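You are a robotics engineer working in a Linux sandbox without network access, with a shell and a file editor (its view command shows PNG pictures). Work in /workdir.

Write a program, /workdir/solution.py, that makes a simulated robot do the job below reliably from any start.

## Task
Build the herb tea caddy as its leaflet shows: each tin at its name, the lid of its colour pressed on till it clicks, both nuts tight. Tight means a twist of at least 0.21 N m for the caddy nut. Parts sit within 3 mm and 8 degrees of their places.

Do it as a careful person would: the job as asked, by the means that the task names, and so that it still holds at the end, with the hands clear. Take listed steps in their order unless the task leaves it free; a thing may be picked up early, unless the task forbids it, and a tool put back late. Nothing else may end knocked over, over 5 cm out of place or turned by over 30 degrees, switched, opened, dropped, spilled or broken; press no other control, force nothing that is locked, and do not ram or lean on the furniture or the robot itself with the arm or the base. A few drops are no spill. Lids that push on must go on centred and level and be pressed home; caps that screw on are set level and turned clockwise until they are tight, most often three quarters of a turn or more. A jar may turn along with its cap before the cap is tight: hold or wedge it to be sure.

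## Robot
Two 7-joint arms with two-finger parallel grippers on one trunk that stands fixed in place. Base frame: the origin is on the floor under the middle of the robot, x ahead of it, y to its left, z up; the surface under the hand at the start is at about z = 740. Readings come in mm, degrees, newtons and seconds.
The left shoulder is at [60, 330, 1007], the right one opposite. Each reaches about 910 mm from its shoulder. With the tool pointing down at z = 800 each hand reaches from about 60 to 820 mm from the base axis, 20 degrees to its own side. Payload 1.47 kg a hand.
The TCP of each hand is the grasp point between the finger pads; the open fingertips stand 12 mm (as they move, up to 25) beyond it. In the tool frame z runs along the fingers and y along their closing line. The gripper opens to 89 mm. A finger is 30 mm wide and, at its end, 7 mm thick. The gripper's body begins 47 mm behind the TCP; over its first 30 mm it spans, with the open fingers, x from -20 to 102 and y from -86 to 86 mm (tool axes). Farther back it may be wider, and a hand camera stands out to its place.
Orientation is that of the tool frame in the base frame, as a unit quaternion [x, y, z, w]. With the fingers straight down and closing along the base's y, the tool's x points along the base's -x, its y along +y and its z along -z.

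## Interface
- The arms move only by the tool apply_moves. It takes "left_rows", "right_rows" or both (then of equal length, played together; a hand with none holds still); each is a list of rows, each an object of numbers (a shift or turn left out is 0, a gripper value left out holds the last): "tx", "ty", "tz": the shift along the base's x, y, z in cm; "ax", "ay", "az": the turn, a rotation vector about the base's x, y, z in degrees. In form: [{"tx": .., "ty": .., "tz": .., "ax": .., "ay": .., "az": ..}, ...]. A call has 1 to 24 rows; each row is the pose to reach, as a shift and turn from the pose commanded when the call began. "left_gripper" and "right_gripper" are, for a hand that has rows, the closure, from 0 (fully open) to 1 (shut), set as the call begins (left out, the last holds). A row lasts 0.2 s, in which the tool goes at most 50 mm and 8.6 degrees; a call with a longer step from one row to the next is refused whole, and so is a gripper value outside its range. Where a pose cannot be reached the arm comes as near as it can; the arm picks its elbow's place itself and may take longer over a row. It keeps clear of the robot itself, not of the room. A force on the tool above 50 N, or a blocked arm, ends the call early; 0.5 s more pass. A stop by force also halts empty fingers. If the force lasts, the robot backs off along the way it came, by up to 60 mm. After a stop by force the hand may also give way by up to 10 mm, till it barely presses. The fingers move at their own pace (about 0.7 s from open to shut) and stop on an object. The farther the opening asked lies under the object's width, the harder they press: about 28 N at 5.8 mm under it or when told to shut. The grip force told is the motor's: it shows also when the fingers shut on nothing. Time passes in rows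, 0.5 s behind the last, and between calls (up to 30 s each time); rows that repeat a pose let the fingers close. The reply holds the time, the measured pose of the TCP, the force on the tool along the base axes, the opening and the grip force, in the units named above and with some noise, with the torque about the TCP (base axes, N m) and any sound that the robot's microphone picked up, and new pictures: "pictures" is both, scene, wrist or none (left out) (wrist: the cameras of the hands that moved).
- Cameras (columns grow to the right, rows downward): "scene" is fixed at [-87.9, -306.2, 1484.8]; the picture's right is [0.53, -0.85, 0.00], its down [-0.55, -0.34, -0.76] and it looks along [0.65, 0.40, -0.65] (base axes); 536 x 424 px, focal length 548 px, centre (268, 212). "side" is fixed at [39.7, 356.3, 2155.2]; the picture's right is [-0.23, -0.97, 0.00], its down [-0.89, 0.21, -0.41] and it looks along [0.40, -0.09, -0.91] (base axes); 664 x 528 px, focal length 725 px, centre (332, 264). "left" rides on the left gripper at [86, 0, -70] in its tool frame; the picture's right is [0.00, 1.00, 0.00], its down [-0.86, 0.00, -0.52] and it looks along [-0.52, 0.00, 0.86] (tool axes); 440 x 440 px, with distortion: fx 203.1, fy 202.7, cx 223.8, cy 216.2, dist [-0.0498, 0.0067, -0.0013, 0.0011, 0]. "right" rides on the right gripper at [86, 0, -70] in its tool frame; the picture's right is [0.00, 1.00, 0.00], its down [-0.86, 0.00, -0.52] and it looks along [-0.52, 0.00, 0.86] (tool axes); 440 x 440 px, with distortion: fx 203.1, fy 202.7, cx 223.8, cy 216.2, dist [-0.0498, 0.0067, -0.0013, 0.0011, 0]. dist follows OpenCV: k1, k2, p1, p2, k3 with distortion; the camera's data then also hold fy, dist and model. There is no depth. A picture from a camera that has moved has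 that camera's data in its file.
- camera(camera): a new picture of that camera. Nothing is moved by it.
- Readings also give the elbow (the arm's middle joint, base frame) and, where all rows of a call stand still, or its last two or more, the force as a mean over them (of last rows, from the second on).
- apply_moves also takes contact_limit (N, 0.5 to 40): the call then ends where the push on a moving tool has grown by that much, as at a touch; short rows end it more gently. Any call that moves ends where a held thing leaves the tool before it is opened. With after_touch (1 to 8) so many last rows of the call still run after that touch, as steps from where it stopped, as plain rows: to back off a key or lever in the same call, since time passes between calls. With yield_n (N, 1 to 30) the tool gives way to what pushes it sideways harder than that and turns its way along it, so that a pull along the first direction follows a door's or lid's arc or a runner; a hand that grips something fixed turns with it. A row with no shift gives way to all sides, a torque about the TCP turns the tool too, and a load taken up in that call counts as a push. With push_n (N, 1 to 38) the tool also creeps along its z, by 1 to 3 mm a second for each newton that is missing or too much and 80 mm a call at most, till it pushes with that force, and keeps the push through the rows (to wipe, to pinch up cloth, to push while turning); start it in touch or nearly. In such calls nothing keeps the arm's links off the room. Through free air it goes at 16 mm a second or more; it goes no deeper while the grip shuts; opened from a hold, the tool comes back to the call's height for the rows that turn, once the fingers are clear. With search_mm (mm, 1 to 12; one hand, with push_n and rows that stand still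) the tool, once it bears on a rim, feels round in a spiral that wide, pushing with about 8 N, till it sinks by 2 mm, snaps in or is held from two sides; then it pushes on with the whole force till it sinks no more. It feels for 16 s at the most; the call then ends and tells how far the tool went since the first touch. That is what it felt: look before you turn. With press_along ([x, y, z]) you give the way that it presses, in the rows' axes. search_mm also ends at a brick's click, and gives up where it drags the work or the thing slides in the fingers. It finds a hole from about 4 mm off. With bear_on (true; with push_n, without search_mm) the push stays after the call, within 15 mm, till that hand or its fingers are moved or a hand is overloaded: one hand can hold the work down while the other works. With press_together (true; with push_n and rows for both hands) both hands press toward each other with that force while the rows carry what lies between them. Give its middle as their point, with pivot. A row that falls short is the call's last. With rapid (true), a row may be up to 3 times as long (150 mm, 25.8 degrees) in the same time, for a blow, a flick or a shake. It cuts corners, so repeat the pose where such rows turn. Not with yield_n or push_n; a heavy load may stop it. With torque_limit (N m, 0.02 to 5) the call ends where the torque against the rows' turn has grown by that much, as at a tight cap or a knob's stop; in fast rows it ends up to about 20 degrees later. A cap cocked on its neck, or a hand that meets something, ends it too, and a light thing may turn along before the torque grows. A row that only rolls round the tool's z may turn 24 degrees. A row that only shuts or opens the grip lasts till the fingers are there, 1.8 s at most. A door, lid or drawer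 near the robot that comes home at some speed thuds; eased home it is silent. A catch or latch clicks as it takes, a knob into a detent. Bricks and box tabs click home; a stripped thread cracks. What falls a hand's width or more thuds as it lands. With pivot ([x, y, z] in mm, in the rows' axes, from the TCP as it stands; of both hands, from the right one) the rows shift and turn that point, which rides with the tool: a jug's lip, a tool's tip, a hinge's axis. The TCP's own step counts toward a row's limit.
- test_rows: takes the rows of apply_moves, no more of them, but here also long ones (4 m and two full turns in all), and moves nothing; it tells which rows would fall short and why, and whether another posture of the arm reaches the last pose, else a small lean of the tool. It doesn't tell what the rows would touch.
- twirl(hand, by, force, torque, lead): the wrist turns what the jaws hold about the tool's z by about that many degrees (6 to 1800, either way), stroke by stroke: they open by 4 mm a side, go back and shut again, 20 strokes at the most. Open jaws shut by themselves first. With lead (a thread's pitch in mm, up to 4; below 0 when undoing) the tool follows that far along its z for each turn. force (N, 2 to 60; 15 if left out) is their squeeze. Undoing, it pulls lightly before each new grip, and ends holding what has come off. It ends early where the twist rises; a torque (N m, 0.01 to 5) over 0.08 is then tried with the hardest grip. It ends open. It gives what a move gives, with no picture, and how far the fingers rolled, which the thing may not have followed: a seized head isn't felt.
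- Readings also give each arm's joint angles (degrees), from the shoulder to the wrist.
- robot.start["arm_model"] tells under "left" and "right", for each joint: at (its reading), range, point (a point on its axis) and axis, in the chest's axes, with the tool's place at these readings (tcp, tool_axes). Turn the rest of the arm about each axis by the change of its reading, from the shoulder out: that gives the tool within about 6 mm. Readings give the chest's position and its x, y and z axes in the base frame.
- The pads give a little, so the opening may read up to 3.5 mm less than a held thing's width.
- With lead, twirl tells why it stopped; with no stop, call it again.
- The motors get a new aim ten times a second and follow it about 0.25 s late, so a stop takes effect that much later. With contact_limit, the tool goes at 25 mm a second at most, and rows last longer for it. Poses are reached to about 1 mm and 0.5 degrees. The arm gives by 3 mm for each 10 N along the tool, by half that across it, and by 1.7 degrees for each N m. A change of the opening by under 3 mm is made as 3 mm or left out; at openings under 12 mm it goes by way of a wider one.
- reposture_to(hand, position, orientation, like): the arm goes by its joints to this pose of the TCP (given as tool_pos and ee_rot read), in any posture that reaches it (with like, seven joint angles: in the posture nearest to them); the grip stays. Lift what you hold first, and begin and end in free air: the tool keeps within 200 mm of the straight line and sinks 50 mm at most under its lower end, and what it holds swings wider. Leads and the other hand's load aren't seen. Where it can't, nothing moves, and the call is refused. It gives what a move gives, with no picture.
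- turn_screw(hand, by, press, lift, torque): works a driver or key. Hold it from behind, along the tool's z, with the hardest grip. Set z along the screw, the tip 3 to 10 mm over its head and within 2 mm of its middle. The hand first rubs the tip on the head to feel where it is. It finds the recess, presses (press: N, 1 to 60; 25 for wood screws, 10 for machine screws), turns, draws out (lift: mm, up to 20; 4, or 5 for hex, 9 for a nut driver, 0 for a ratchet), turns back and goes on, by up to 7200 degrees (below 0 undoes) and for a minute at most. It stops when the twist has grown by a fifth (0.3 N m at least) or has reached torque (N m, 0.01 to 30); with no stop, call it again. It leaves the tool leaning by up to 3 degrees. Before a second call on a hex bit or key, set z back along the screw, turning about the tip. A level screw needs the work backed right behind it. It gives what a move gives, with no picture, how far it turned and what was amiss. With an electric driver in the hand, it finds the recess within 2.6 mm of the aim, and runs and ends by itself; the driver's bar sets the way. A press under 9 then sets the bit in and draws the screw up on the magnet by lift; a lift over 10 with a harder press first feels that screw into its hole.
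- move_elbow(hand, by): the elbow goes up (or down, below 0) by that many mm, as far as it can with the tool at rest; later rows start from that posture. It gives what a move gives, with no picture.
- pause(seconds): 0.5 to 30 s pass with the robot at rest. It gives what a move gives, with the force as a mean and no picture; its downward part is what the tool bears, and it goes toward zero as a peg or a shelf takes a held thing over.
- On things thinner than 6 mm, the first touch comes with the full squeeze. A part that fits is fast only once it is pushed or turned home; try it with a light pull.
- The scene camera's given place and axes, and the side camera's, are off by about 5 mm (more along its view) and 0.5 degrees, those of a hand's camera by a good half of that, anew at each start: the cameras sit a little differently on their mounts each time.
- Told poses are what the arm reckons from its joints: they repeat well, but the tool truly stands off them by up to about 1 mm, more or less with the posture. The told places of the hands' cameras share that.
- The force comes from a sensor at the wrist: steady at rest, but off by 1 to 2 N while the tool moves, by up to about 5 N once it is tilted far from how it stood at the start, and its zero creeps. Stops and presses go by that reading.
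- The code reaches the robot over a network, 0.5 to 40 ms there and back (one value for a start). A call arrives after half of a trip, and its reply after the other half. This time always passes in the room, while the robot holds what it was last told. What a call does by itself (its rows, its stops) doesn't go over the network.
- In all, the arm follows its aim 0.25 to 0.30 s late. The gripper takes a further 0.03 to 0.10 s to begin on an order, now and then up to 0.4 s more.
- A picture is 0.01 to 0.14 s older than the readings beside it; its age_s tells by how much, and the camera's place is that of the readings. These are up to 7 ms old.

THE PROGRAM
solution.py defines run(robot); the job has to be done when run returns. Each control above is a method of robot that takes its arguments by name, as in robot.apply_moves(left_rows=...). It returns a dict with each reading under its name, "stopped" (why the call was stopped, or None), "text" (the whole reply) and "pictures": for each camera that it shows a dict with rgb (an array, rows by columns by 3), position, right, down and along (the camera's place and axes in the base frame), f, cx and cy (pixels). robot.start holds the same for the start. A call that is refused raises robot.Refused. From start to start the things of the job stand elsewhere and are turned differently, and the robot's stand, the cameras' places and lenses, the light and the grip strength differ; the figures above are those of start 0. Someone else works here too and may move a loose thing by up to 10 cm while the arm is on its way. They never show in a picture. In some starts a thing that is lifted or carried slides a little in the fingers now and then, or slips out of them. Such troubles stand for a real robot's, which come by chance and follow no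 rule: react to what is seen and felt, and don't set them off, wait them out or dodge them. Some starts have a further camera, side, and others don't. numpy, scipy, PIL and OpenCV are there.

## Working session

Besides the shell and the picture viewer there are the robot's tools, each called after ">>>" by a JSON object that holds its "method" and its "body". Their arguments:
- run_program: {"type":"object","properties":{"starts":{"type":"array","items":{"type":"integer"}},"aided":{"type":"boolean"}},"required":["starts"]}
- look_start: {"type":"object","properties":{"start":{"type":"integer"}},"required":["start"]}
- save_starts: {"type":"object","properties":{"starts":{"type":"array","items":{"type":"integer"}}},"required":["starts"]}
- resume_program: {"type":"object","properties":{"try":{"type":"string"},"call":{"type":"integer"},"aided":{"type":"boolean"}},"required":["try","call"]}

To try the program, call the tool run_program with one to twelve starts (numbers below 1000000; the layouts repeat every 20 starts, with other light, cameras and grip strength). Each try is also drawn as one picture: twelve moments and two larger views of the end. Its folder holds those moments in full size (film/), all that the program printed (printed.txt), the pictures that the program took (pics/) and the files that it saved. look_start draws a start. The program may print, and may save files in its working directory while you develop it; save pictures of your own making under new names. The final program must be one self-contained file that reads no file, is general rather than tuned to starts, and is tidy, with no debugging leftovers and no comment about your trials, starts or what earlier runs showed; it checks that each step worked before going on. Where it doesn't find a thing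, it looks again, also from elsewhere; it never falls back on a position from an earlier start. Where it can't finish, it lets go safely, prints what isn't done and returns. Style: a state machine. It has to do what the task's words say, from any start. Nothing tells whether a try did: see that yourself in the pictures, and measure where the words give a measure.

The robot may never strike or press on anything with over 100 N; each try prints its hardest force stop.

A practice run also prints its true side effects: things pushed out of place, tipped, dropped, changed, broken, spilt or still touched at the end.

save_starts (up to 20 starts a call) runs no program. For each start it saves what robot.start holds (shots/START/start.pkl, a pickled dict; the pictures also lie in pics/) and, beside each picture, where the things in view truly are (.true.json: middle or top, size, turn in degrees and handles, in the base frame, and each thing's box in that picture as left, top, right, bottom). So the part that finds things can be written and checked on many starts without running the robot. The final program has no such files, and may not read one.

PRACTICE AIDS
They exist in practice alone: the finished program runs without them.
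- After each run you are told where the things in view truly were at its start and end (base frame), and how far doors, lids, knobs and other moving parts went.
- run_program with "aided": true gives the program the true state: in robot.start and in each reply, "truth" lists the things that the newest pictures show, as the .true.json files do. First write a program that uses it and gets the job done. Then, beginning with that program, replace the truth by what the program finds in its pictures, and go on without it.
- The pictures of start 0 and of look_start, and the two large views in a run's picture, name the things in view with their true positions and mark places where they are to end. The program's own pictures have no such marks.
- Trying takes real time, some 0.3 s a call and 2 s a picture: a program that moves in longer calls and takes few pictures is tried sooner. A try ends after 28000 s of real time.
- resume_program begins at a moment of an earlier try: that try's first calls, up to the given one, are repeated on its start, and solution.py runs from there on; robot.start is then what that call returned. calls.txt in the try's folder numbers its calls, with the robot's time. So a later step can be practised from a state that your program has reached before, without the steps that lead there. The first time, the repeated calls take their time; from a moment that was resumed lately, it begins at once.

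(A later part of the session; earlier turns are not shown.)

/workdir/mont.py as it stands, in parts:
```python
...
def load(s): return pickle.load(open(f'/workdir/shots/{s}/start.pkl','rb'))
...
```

View /workdir/v/a.png

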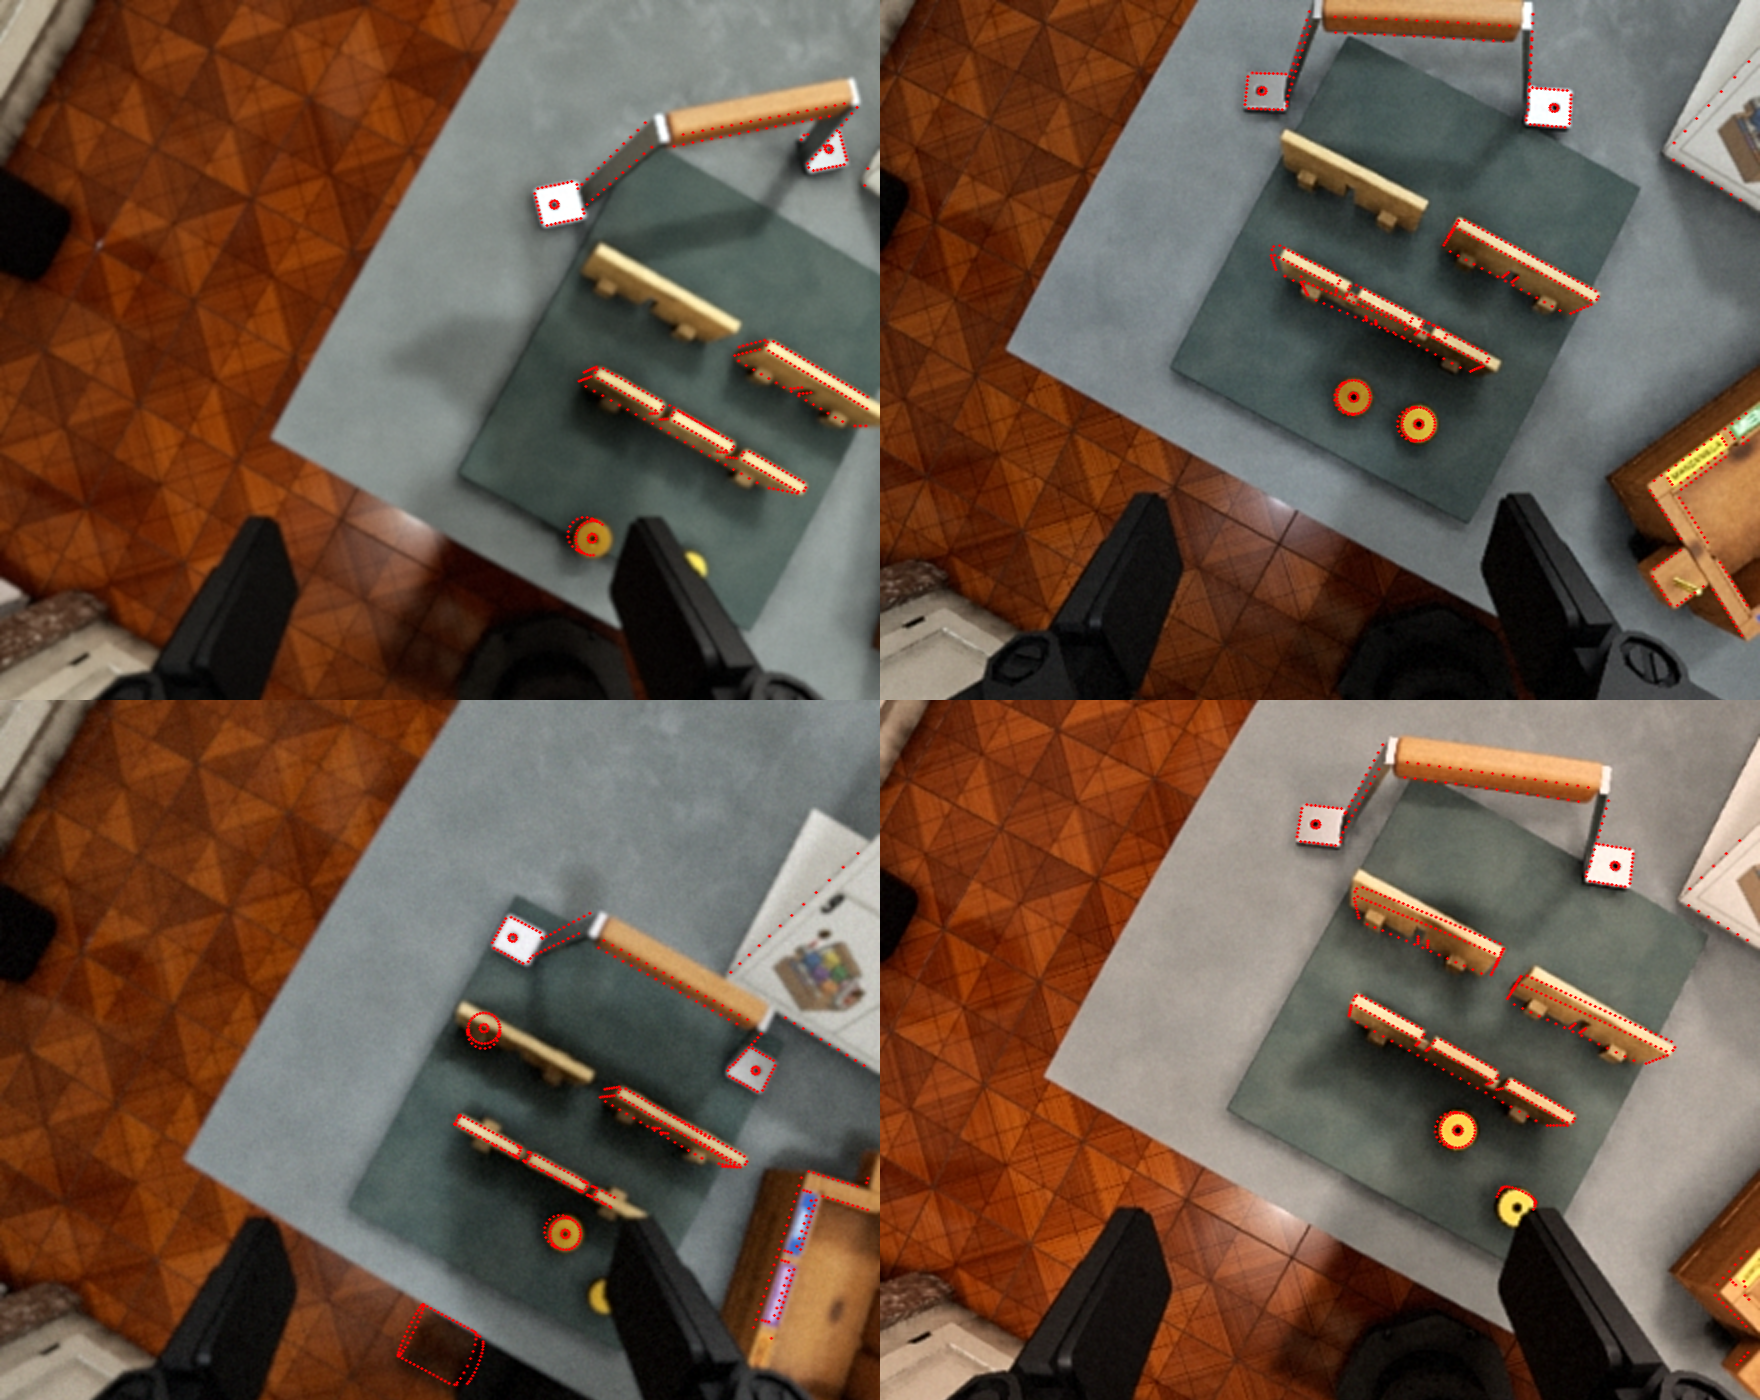

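```bash
cd /workdir && ls runs/015_start0 runs/014_start0 | head -40; cat dev/e10.py dev/e9.py dev/e7.py; for r in 013 014 015; do echo == $r; cut -c1-330 runs/${r}_start0/printed.txt | tail -12; done
```

```text
runs/014_start0:
calls.txt
film
film.png
pics
printed.txt
solution.py

runs/015_start0:
calls.txt
film
film.png
pics
printed.txt
solution.py
def run(robot):
    W=XW(robot); L,R=W.L,W.R
    L.show('start'); P0=L.pose
    def back(to):
        d=P0.p-L.pose.p; a=wrap(198.3+to-heading(-L.pose.x)); L.rows([(d,(0,0,0))]*3+[(d,(0,0,a*i/3)) for i in(1,2,3,3)],gap=34)
    def step(a,n=6):
        L.rel((0,0,0),(0,0,a),hold=0,tag=''); T=[L.rd('wrist_torque')[2]]
        for i in range(n-1): L.rel((0,0,0),hold=0,tag=''); T.append(L.rd('wrist_torque')[2])
        print('%.1f gap %.1f mean %.2f'%(heading(-L.pose.x),L.rd('finger_gap'),np.mean(T)),T)
    back(10); L.grip(0); L.rel((0,0,0),(0,0,12),tag='loosen')
    for k in range(24): step(-1.5)
    W.last=robot.pause(seconds=1); L.show('pause')
    back(0); L.grip(0)
    for k in range(14): step(1)
def run(robot):
    W=XW(robot); L,R=W.L,W.R
    L.show('start'); P0=L.pose
    L.rel((0,0,0),(0,0,-27),push_n=4,tag='turn')
    z=P0.p[2]
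    for k in range(60):
        d=P0.p*[1,1,0]+[0,0,z]-L.pose.p
        if k==0: d[2]+=2
        if k%4: d=d*0
        L.rows([(d,(0,0,0))]*3+[(d,(0,0,54*i/3)) for i in(1,2,3)],gap=34)
        L.rows([((0,0,0),(0,0,0))]*3,gap=0); t0=L.rd('wrist_torque')[2]
        L.rows([((0,0,-.15*i/8),(0,0,-54*i/8)) for i in list(range(1,9))+[8,8]],torque_limit=.3); z-=.15
        L.show('%d t0 %.2f'%(k,t0))
        if k%12==0: L.shot('nut')
        if W.last['stopped'] or L.rd('wrist_torque')[2]>.15: break
    L.shot('nut')
    L.rel((0,0,0),hold=3,tag='still')
    for k in range(10):
        L.rel((0,0,0),(0,0,-1),hold=3,tag='more')
def run(robot):
    W=XW(robot); L,R=W.L,W.R
    L.rel((0,0,60),tag='')
    t=truth(W,'herb caddy box')[0]; print(t)
    B=Pose(np.array(t['centre'])*[1,1,0]+[.3,.5,0],spin(t['yaw']+.3))
    for yw in(198,288,108): L.look(B.p+[0,0,789],yw,190,tag='box')
    H=Pose([749.4,570,751.8],spin(66)@rot([0,2.4,0]))
    Rl=H.R@rot([0,-8,0])@downward(0)
    g=H.out([0,0,70.5]); G=Pose(g-Rl[:,2]*14,Rl)
    L.go(Pose([600,500,960],G.R),gap=44)
    L.go(G.shifted(-G.z*50)); L.shot('handle'); L.go(G); L.grip(0); L.shot('handle'); L.rel((-30,-10,60),step=15); L.shot('handle')
    inh=G.inverse()@H
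    D=Pose(B.p+[0,0,794],B.R@spin(180))@inh.inverse()
    L.go(Pose([600,450,960],G.R)); L.go(D.shifted(UP*70)); L.shot('handle'); 
    print(truth(W,'caddy handle'))
    L.go(D.shifted(UP*24)); L.shot('handle'); print(truth(W,'caddy handle'),D.p)
    L.rel((0,0,-26),step=3,contact_limit=3,tag='down'); print(truth(W,'caddy handle'))
== 013
41 t0 -0.01 l [671.2 275.6 824.5] yaw -171.1 tilt 0.3 F [-0.3, 0.9, 0.6] T [-0.02, 0.07, -0.14] gap 26.4 27.8 stopped in row 6 (left hand): the torque grew by the amount asked; the commanded pose is now the measured one
still l [671.2 275.6 824.5] yaw -170.8 tilt 0.2 F [1.2, 0.5, 0.0] T [0.08, 0.13, -0.08] gap 26.4 28.1 
more l [671.2 275.6 824.5] yaw -171.1 tilt 0.3 F [0.6, 0.5, -0.1] T [-0.16, 0.08, 0.26] gap 26.4 28.3 
more l [671.2 275.6 824.5] yaw -172.1 tilt 0.3 F [0.2, 0.1, -0.3] T [0.0, 0.04, 0.3] gap 26.8 27.9 
more l [671.2 275.7 824.5] yaw -173.1 tilt 0.3 F [-0.1, 0.3, 0.1] T [-0.01, 0.06, 0.29] gap 26.8 28.4 
more l [671.2 275.7 824.5] yaw -174.0 tilt 0.4 F [0.2, 0.1, 0.1] T [0.06, 0.05, 0.31] gap 26.8 27.9 
more l [671.2 275.7 824.5] yaw -175.0 tilt 0.4 F [0.3, 0.2, 0.0] T [-0.19, 0.07, 0.16] gap 26.8 28.3 
more l [671.2 275.8 824.5] yaw -176.4 tilt 0.4 F [0.5, 0.2, 0.2] T [0.06, 0.04, 0.3] gap 26.8 27.8 
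more l [671.2 275.8 824.4] yaw -177.0 tilt 0.4 F [0.5, -0.1, 0.3] T [0.18, 0.01, 0.15] gap 26.8 28.5 
more l [671.2 275.8 824.4] yaw -178.2 tilt 0.4 F [1.0, -0.1, 0.1] T [0.07, 0.02, 0.11] gap 26.8 28.5 
more l [671.2 275.8 824.4] yaw -179.0 tilt 0.4 F [0.6, -0.1, 0.2] T [0.03, 0.0, 0.13] gap 26.8 27.7 
more l [671.2 275.8 824.4] yaw 179.9 tilt 0.5 F [0.5, 0.6, 0.4] T [-0.23, 0.14, 0.37] gap 26.8 28.0 
== 014
undo l [670.7 276.4 824. ] yaw -159.3 tilt 0.6 F [2.5, 2.2, 0.3] T [-0.13, -0.03, -0.07] gap 27.9 27.8 
undo l [671.  276.4 824. ] yaw -157.7 tilt 0.7 F [-0.5, 2.4, 0.5] T [0.06, 0.01, -0.18] gap 27.9 27.4 
undo l [670.8 276.3 824. ] yaw -156.9 tilt 0.6 F [2.0, 2.2, 0.3] T [0.12, -0.02, -0.1] gap 27.9 27.5 
undo l [670.9 276.4 824. ] yaw -156.0 tilt 0.5 F [-0.3, 0.7, 0.5] T [0.05, -0.03, 0.04] gap 27.9 28.4 
undo l [670.8 276.3 824. ] yaw -155.0 tilt 0.3 F [-0.1, 0.2, 0.4] T [-0.1, 0.01, 0.02] gap 27.6 27.2 
undo l [670.8 276.3 824. ] yaw -153.9 tilt 0.2 F [-0.4, -0.1, 0.5] T [0.14, 0.01, -0.06] gap 27.6 28.0 
undo l [670.8 276.3 823.9] yaw -153.0 tilt 0.1 F [-0.2, 0.1, 0.3] T [-0.14, -0.02, 0.04] gap 27.6 28.2 
undo l [670.8 276.3 823.9] yaw -152.0 tilt 0.1 F [0.0, -0.3, 0.3] T [0.1, 0.03, -0.09] gap 27.6 27.6 
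undo l [670.6 276.1 823.9] yaw -150.9 tilt 0.5 F [-0.3, -0.1, 0.6] T [-0.05, -0.03, 0.08] gap 27.6 27.9 
undo l [670.6 276.1 823.9] yaw -149.9 tilt 0.4 F [-0.2, 0.2, 0.6] T [-0.19, -0.03, 0.02] gap 27.6 28.1 
undo l [670.6 276.1 823.9] yaw -148.8 tilt 0.4 F [-0.3, -0.3, 0.6] T [0.07, 0.0, 0.03] gap 27.2 28.1 
undo l [670.5 276.  823.6] yaw -147.8 tilt 0.4 F [-0.4, -0.2, 0.5] T [0.03, -0.04, 0.09] gap 27.2 27.6 
== 015
-159.0 gap 27.9 mean -0.07 [-0.22, -0.03, -0.16, -0.1, -0.01, 0.08]
-158.1 gap 27.9 mean -0.04 [-0.18, 0.01, -0.06, -0.06, -0.05, 0.11]
-156.9 gap 27.9 mean -0.07 [-0.16, -0.11, -0.06, -0.04, -0.01, -0.06]
-155.9 gap 27.6 mean -0.05 [-0.14, 0.0, -0.04, -0.12, 0.05, -0.03]
-154.8 gap 27.6 mean -0.06 [-0.14, 0.0, -0.13, -0.01, 0.01, -0.09]
-153.8 gap 27.6 mean -0.04 [-0.11, -0.04, -0.04, 0.0, 0.0, -0.07]
-152.7 gap 27.6 mean -0.02 [-0.13, -0.13, 0.05, -0.01, 0.13, 0.0]
-151.6 gap 27.6 mean -0.01 [-0.12, -0.1, 0.08, -0.09, 0.09, 0.1]
-150.9 gap 27.6 mean 0.02 [-0.12, -0.03, 0.09, -0.09, 0.13, 0.13]
-149.7 gap 27.6 mean 0.02 [-0.11, 0.06, 0.01, 0.08, -0.05, 0.16]
-148.9 gap 27.2 mean 0.04 [-0.09, -0.02, 0.1, 0.04, -0.01, 0.2]
-147.7 gap 27.2 mean 0.07 [-0.03, -0.02, 0.13, -0.02, 0.2, 0.14]
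```

```bash
cd /workdir && for r in 013 014; do ls runs/${r}_start0/*.py 2>/dev/null; done; grep -n "snap" -r runs/*/printed.txt | cut -c1-400 | head -5; python - <<'E'
import pickle
d=pickle.load(open('/workdir/shots/0/start.pkl','rb'))
print(d.keys()); print(d['text'][:1500]); print({k:(v if k!='rgb' else v.shape) for k,v in d['pictures']['left'].items()})
E
tail -5 runs/013_start0/calls.txt | cut -c1-300
```

```text
runs/013_start0/solution.py
runs/014_start0/solution.py
runs/009_start0/printed.txt:40:  push 30 l [568.3 208.8 842.3] yaw 153.3 tilt 0.3 F [-7.8, 1.1, 29.9] T [0.13, 0.47, 0.02] gap 0.0 21.7 heard: snap
dict_keys(['stopped', 'text', 'clock', 'left_tool_pos', 'left_ee_rot', 'left_force', 'left_wrist_torque', 'left_finger_gap', 'left_finger_force', 'left_joint angles', 'left_elbow', 'right_tool_pos', 'right_ee_rot', 'right_force', 'right_wrist_torque', 'right_finger_gap', 'right_finger_force', 'right_joint angles', 'right_elbow', 'chest position', 'chest axes', 'pictures', 'arm_model'])
clock: 0.0
left_tool_pos: [465.4, 246.1, 1021.9]
left_ee_rot: [-0.001, 1.0, 0.0, 0.0]
left_force: [0.0, 0.1, 0.0]
left_wrist_torque: [-0.01, 0.0, 0.0]
left_finger_gap: 88.8
left_finger_force: 0.1
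left_joint angles: [75.6, -23.5, -54.8, 120.1, -19.7, 74.9, -151.3]
left_elbow: [78.9, 426.8, 1288.1]
right_tool_pos: [424.1, -183.5, 1057.3]
right_ee_rot: [0.001, 1.0, 0.002, -0.001]
right_force: [0.0, 0.0, 0.1]
right_wrist_torque: [0.0, 0.01, 0.0]
right_finger_gap: 88.8
right_finger_force: 0.0
right_joint angles: [82.7, -28.3, -48.5, 118.5, -20.8, 81.7, -138.9]
right_elbow: [85.1, -442.0, 1280.8]
chest position: [-0.2, 0.1, 1007.1]
chest axes: [[1.0, 0.0004, 0.0], [-0.0004, 1.0, 0.0], [0.0, 0.0, 1.0]]
{'position': array([ 378.2,  246.6, 1092.2]), 'right': array([-1.4e-03,  1.0e+00,  2.0e-04]), 'down': array([0.8559, 0.001 , 0.5172]), 'along': array([ 0.5172,  0.0009, -0.8559]), 'f': 203.1, 'cx': 223.8, 'cy': 216.2, 'fy': 202.7, 'dist': array([-0.0498,  0.0067, -0.0013,  0.0011,  0.    ]), 'model': 'radial', 'age_s': 0.052, 'rgb': (440, 440, 3)}
340 588.2 s apply_moves
341 589.5 s apply_moves
342 590.8 s apply_moves
343 592.1 s apply_moves
344 593.5 s apply_moves
```

```bash
cd /workdir && sed -n '/^def run/,$p' runs/014_start0/solution.py; cut -c1-420 runs/014_start0/printed.txt | head -32; sed -n 28,48p runs/009_start0/printed.txt | cut -c1-260; cut -c1-200 runs/013_start0/printed.txt | sed -n '1,4p;38,44p'
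```

```text
def run(robot):
    W=XW(robot); L,R=W.L,W.R
    L.show('start'); P0=L.pose
    def back():
        d=P0.p-L.pose.p; a=wrap(198.3+25-heading(-L.pose.x)); L.rows([(d,(0,0,0))]*3+[(d,(0,0,a*i/3)) for i in(1,2,3,3)],gap=34); L.show('back')
    back(); L.grip(0)
    for k in range(8): L.rel((0,0,0),(0,0,-.5),hold=6,tag='more')
    for tq in(.25,.35,.5):
        back()
        W.last=robot.twirl(hand='left',by=20,force=40,torque=tq); L.show('twirl')
    back(); L.grip(0); L.rel((0,0,0),(0,0,-25),hold=1,tag='slip');  L.rel((0,0,0),hold=6,tag='still')
    for k in range(14): L.rel((0,0,0),(0,0,1),hold=4,tag='undo')
start l [671.1 275.6 824.3] yaw -171.1 tilt 0.3 F [-0.3, 0.9, 0.6] T [-0.02, 0.07, -0.14] gap 26.4 27.7 taken
back l [670.8 276.  824. ] yaw -136.0 tilt 0.3 F [0.4, 0.1, 0.2] T [-0.02, 0.06, 0.0] gap 34.1 0.1 
grip l [671.5 274.9 824.5] yaw -136.1 tilt 0.1 F [2.7, -1.7, -0.1] T [-0.01, 0.11, -0.06] gap 26.8 28.3 
more l [671.5 275.  824.5] yaw -136.4 tilt 0.0 F [3.4, -1.9, 0.1] T [-0.1, 0.0, 0.11] gap 26.8 27.9 
more l [671.5 275.  824.5] yaw -136.6 tilt 0.0 F [3.0, -2.0, 0.0] T [-0.02, 0.1, 0.01] gap 26.8 27.9 
more l [671.4 275.  824.5] yaw -137.4 tilt 0.2 F [1.6, -2.3, 0.2] T [0.11, 0.06, 0.14] gap 26.8 28.0 
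more l [671.4 275.  824.5] yaw -137.7 tilt 0.1 F [1.9, -2.1, -0.1] T [-0.21, 0.05, 0.15] gap 26.8 27.6 
more l [671.4 275.  824.5] yaw -138.4 tilt 0.1 F [3.3, -1.9, 0.0] T [-0.04, -0.07, 0.18] gap 26.8 28.0 
more l [671.4 275.  824.5] yaw -138.7 tilt 0.3 F [1.3, -2.0, 0.3] T [-0.23, -0.07, 0.18] gap 26.8 28.2 
more l [671.4 275.1 824.5] yaw -139.5 tilt 0.2 F [2.3, -2.2, 0.0] T [0.1, 0.07, 0.11] gap 26.8 27.6 
more l [671.3 275.1 824.5] yaw -139.8 tilt 0.2 F [3.8, -2.3, 0.2] T [0.06, 0.02, 0.05] gap 26.8 28.3 
back l [670.8 276.3 824. ] yaw -137.1 tilt 0.5 F [0.2, -0.1, 0.3] T [0.01, 0.02, 0.0] gap 34.1 0.0 
twirl l [671.5 275.7 824.5] yaw -140.7 tilt 0.3 F [0.2, 0.1, 0.1] T [-0.02, 0.03, 0.0] gap 40.8 0.0 fingers rolled: 1.0|strokes: 2|stopped: the twist at the wrist rose to the torque asked for
back l [671.6 276.5 824.5] yaw -137.0 tilt 0.3 F [0.1, -0.1, 0.3] T [0.0, 0.01, 0.0] gap 34.1 0.1 
twirl l [671.9 276.6 824.6] yaw -142.8 tilt 0.5 F [0.1, -0.2, 0.6] T [0.03, 0.01, 0.0] gap 40.8 0.0 fingers rolled: 1.0|strokes: 2|stopped: the twist at the wrist rose to the torque asked for
back l [671.3 275.6 824.5] yaw -136.9 tilt 0.5 F [0.1, 0.1, 0.4] T [-0.01, 0.02, -0.01] gap 34.1 0.0 
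twirl l [671.3 275.4 824.5] yaw -156.7 tilt 0.3 F [0.1, 0.0, 0.3] T [0.0, 0.02, 0.0] gap 40.8 0.1 fingers rolled: 20.0|strokes: 1
back l [670.7 275.5 824. ] yaw -136.9 tilt 0.3 F [0.2, 0.1, 0.4] T [-0.02, 0.03, 0.01] gap 34.1 0.0 
grip l [670.7 275.4 824. ] yaw -137.0 tilt 0.3 F [-1.1, -0.3, 1.6] T [0.01, 0.03, 0.07] gap 27.2 28.0 
slip l [670.8 276.6 824. ] yaw -161.4 tilt 0.4 F [0.5, 0.2, 0.4] T [0.11, 0.02, 0.21] gap 27.9 27.8 
still l [670.8 276.5 824. ] yaw -161.6 tilt 0.4 F [0.7, 0.5, 0.3] T [0.18, 0.01, 0.05] gap 27.9 27.6 
undo l [670.8 276.5 824. ] yaw -161.1 tilt 0.5 F [0.8, 2.7, 0.4] T [-0.08, 0.01, -0.12] gap 27.9 28.3 
undo l [670.9 276.5 824. ] yaw -160.1 tilt 0.5 F [2.1, 1.8, 0.4] T [0.13, -0.01, -0.08] gap 27.9 28.1 
undo l [670.7 276.4 824. ] yaw -159.3 tilt 0.6 F [2.5, 2.2, 0.3] T [-0.13, -0.03, -0.07] gap 27.9 27.8 
undo l [671.  276.4 824. ] yaw -157.7 tilt 0.7 F [-0.5, 2.4, 0.5] T [0.06, 0.01, -0.18] gap 27.9 27.4 
undo l [670.8 276.3 824. ] yaw -156.9 tilt 0.6 F [2.0, 2.2, 0.3] T [0.12, -0.02, -0.1] gap 27.9 27.5 
undo l [670.9 276.4 824. ] yaw -156.0 tilt 0.5 F [-0.3, 0.7, 0.5] T [0.05, -0.03, 0.04] gap 27.9 28.4 
undo l [670.8 276.3 824. ] yaw -155.0 tilt 0.3 F [-0.1, 0.2, 0.4] T [-0.1, 0.01, 0.02] gap 27.6 27.2 
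undo l [670.8 276.3 824. ] yaw -153.9 tilt 0.2 F [-0.4, -0.1, 0.5] T [0.14, 0.01, -0.06] gap 27.6 28.0 
undo l [670.8 276.3 823.9] yaw -153.0 tilt 0.1 F [-0.2, 0.1, 0.3] T [-0.14, -0.02, 0.04] gap 27.6 28.2 
undo l [670.8 276.3 823.9] yaw -152.0 tilt 0.1 F [0.0, -0.3, 0.3] T [0.1, 0.03, -0.09] gap 27.6 27.6 
undo l [670.6 276.1 823.9] yaw -150.9 tilt 0.5 F [-0.3, -0.1, 0.6] T [-0.05, -0.03, 0.08] gap 27.6 27.9 
  wig l [562. 210. 832.] yaw 152.9 tilt 0.2 F [0.3, -0.2, 0.2] T [0.01, 0.03, 0.0] gap 49.1 27.6 
  down l [562.9 209.5 831.6] yaw 152.9 tilt 0.2 F [0.2, 0.1, 0.0] T [-0.02, 0.02, 0.0] gap 49.1 27.9 stopped in row 2 (left hand): TOUCH
[562.0, 210.0, 782.0] [([562.0, 209.0, 824.0], 1)]
down [0, 0] l [565.4 209.4 838.2] yaw 153.2 tilt 0.2 F [0.1, -0.1, 0.5] T [0.03, 0.01, -0.01] gap 49.1 27.4 stopped in row 4 (left hand): TOUCH
  wig l [565.  209.6 831.4] yaw 153.2 tilt 0.2 F [-0.6, 0.5, 2.6] T [0.02, 0.02, 0.0] gap 49.1 28.2 
  down l [565.  209.5 831.4] yaw 153.2 tilt 0.2 F [-0.2, -0.1, 0.9] T [0.02, -0.01, 0.0] gap 49.1 27.5 stopped in row 2 (left hand): TOUCH
[564.0, 210.0, 782.0] [([564.0, 210.0, 812.0], 0)]
grip l [565.  209.5 831.4] yaw 153.2 tilt 0.2 F [-0.2, -0.1, -0.1] T [0.0, -0.02, 0.0] gap 54.0 0.0 
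grip l [564.5 209.3 860.9] yaw 153.2 tilt 0.2 F [0.2, 0.0, 0.1] T [-0.01, 0.02, -0.01] gap 0.0 23.0 
touch l [565.4 208.9 843.7] yaw 153.2 tilt 0.2 F [0.1, -0.1, 0.6] T [0.0, 0.03, 0.0] gap 0.0 22.9 stopped in row 8 (left hand): TOUCH
  push 10 l [565.9 209.1 843.5] yaw 153.2 tilt 0.3 F [-1.4, 0.0, 9.4] T [0.04, 0.12, 0.0] gap 0.0 22.2 
  push 20 l [567.  209.1 843.3] yaw 153.3 tilt 0.3 F [-4.5, 0.7, 20.4] T [0.1, 0.28, 0.0] gap 0.0 22.0 
  push 30 l [568.3 208.8 842.3] yaw 153.3 tilt 0.3 F [-7.8, 1.1, 29.9] T [0.13, 0.47, 0.02] gap 0.0 21.7 heard: snap
  push 38 l [568.8 208.4 842.2] yaw 153.3 tilt 0.3 F [-10.8, 0.6, 38.4] T [0.12, 0.57, 0.01] gap 0.0 21.7 
touch l [565.5 209.2 842.6] yaw 153.2 tilt 0.3 F [0.2, 0.0, 0.6] T [0.0, 0.02, 0.0] gap 0.0 23.0 stopped in row 2 (left hand): TOUCH
start l [670.6 276.2 830.4] yaw -161.7 tilt 0.1 F [0.1, -0.2, 0.3] T [0.01, 0.03, -0.01] gap 26.8 28.1 stopped in row 9 (left hand): TOUCH
turn l [670.5 276.5 830.3] yaw 171.4 tilt 0.2 F [-1.6, 0.0, 3.2] T [-0.04, 0.06, 0.03] gap 26.8 28.1 
0 t0 0.02 l [670.5 276.6 829.8] yaw 171.7 tilt 0.0 F [-1.6, 1.7, 0.5] T [0.0, 0.03, 0.02] gap 27.9 27.6 
1 t0 -0.02 l [670.9 276.6 829.7] yaw 171.5 tilt 0.1 F [0.1, 0.3, 0.0] T [-0.01, 0.02, 0.0] gap 26.8 28.0 
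35 t0 0.01 l [670.8 276.2 825.5] yaw 171.9 tilt 0.3 F [-3.7, 4.4, 1.8] T [0.08, 0.11, 0.03] gap 27.9 28.5 
36 t0 0.02 l [670.5 276.1 825.4] yaw 172.0 tilt 0.3 F [-3.3, 4.8, 1.6] T [0.12, 0.14, 0.03] gap 26.8 28.1 
37 t0 0.01 l [670.9 276.2 824.4] yaw 172.1 tilt 0.3 F [-3.6, 4.7, 1.6] T [0.06, 0.14, 0.03] gap 27.9 28.0 
38 t0 0.01 l [670.7 276.5 825.3] yaw 171.7 tilt 0.3 F [-3.6, 4.7, 1.7] T [0.09, 0.14, 0.03] gap 26.4 28.6 
39 t0 0.00 l [670.5 276.4 824.5] yaw 172.0 tilt 0.3 F [-3.5, 4.7, 1.6] T [0.09, 0.13, 0.04] gap 27.9 28.3 
40 t0 0.02 l [670.7 276.1 824.5] yaw 171.9 tilt 0.4 F [-3.4, 5.0, 2.2] T [0.1, 0.15, 0.04] gap 27.9 27.9 
41 t0 -0.01 l [671.2 275.6 824.5] yaw -171.1 tilt 0.3 F [-0.3, 0.9, 0.6] T [-0.02, 0.07, -0.14] gap 26.4 27.8 stopped in row 6 (left hand): the torque grew by the amount asked; the commanded pose is n
```

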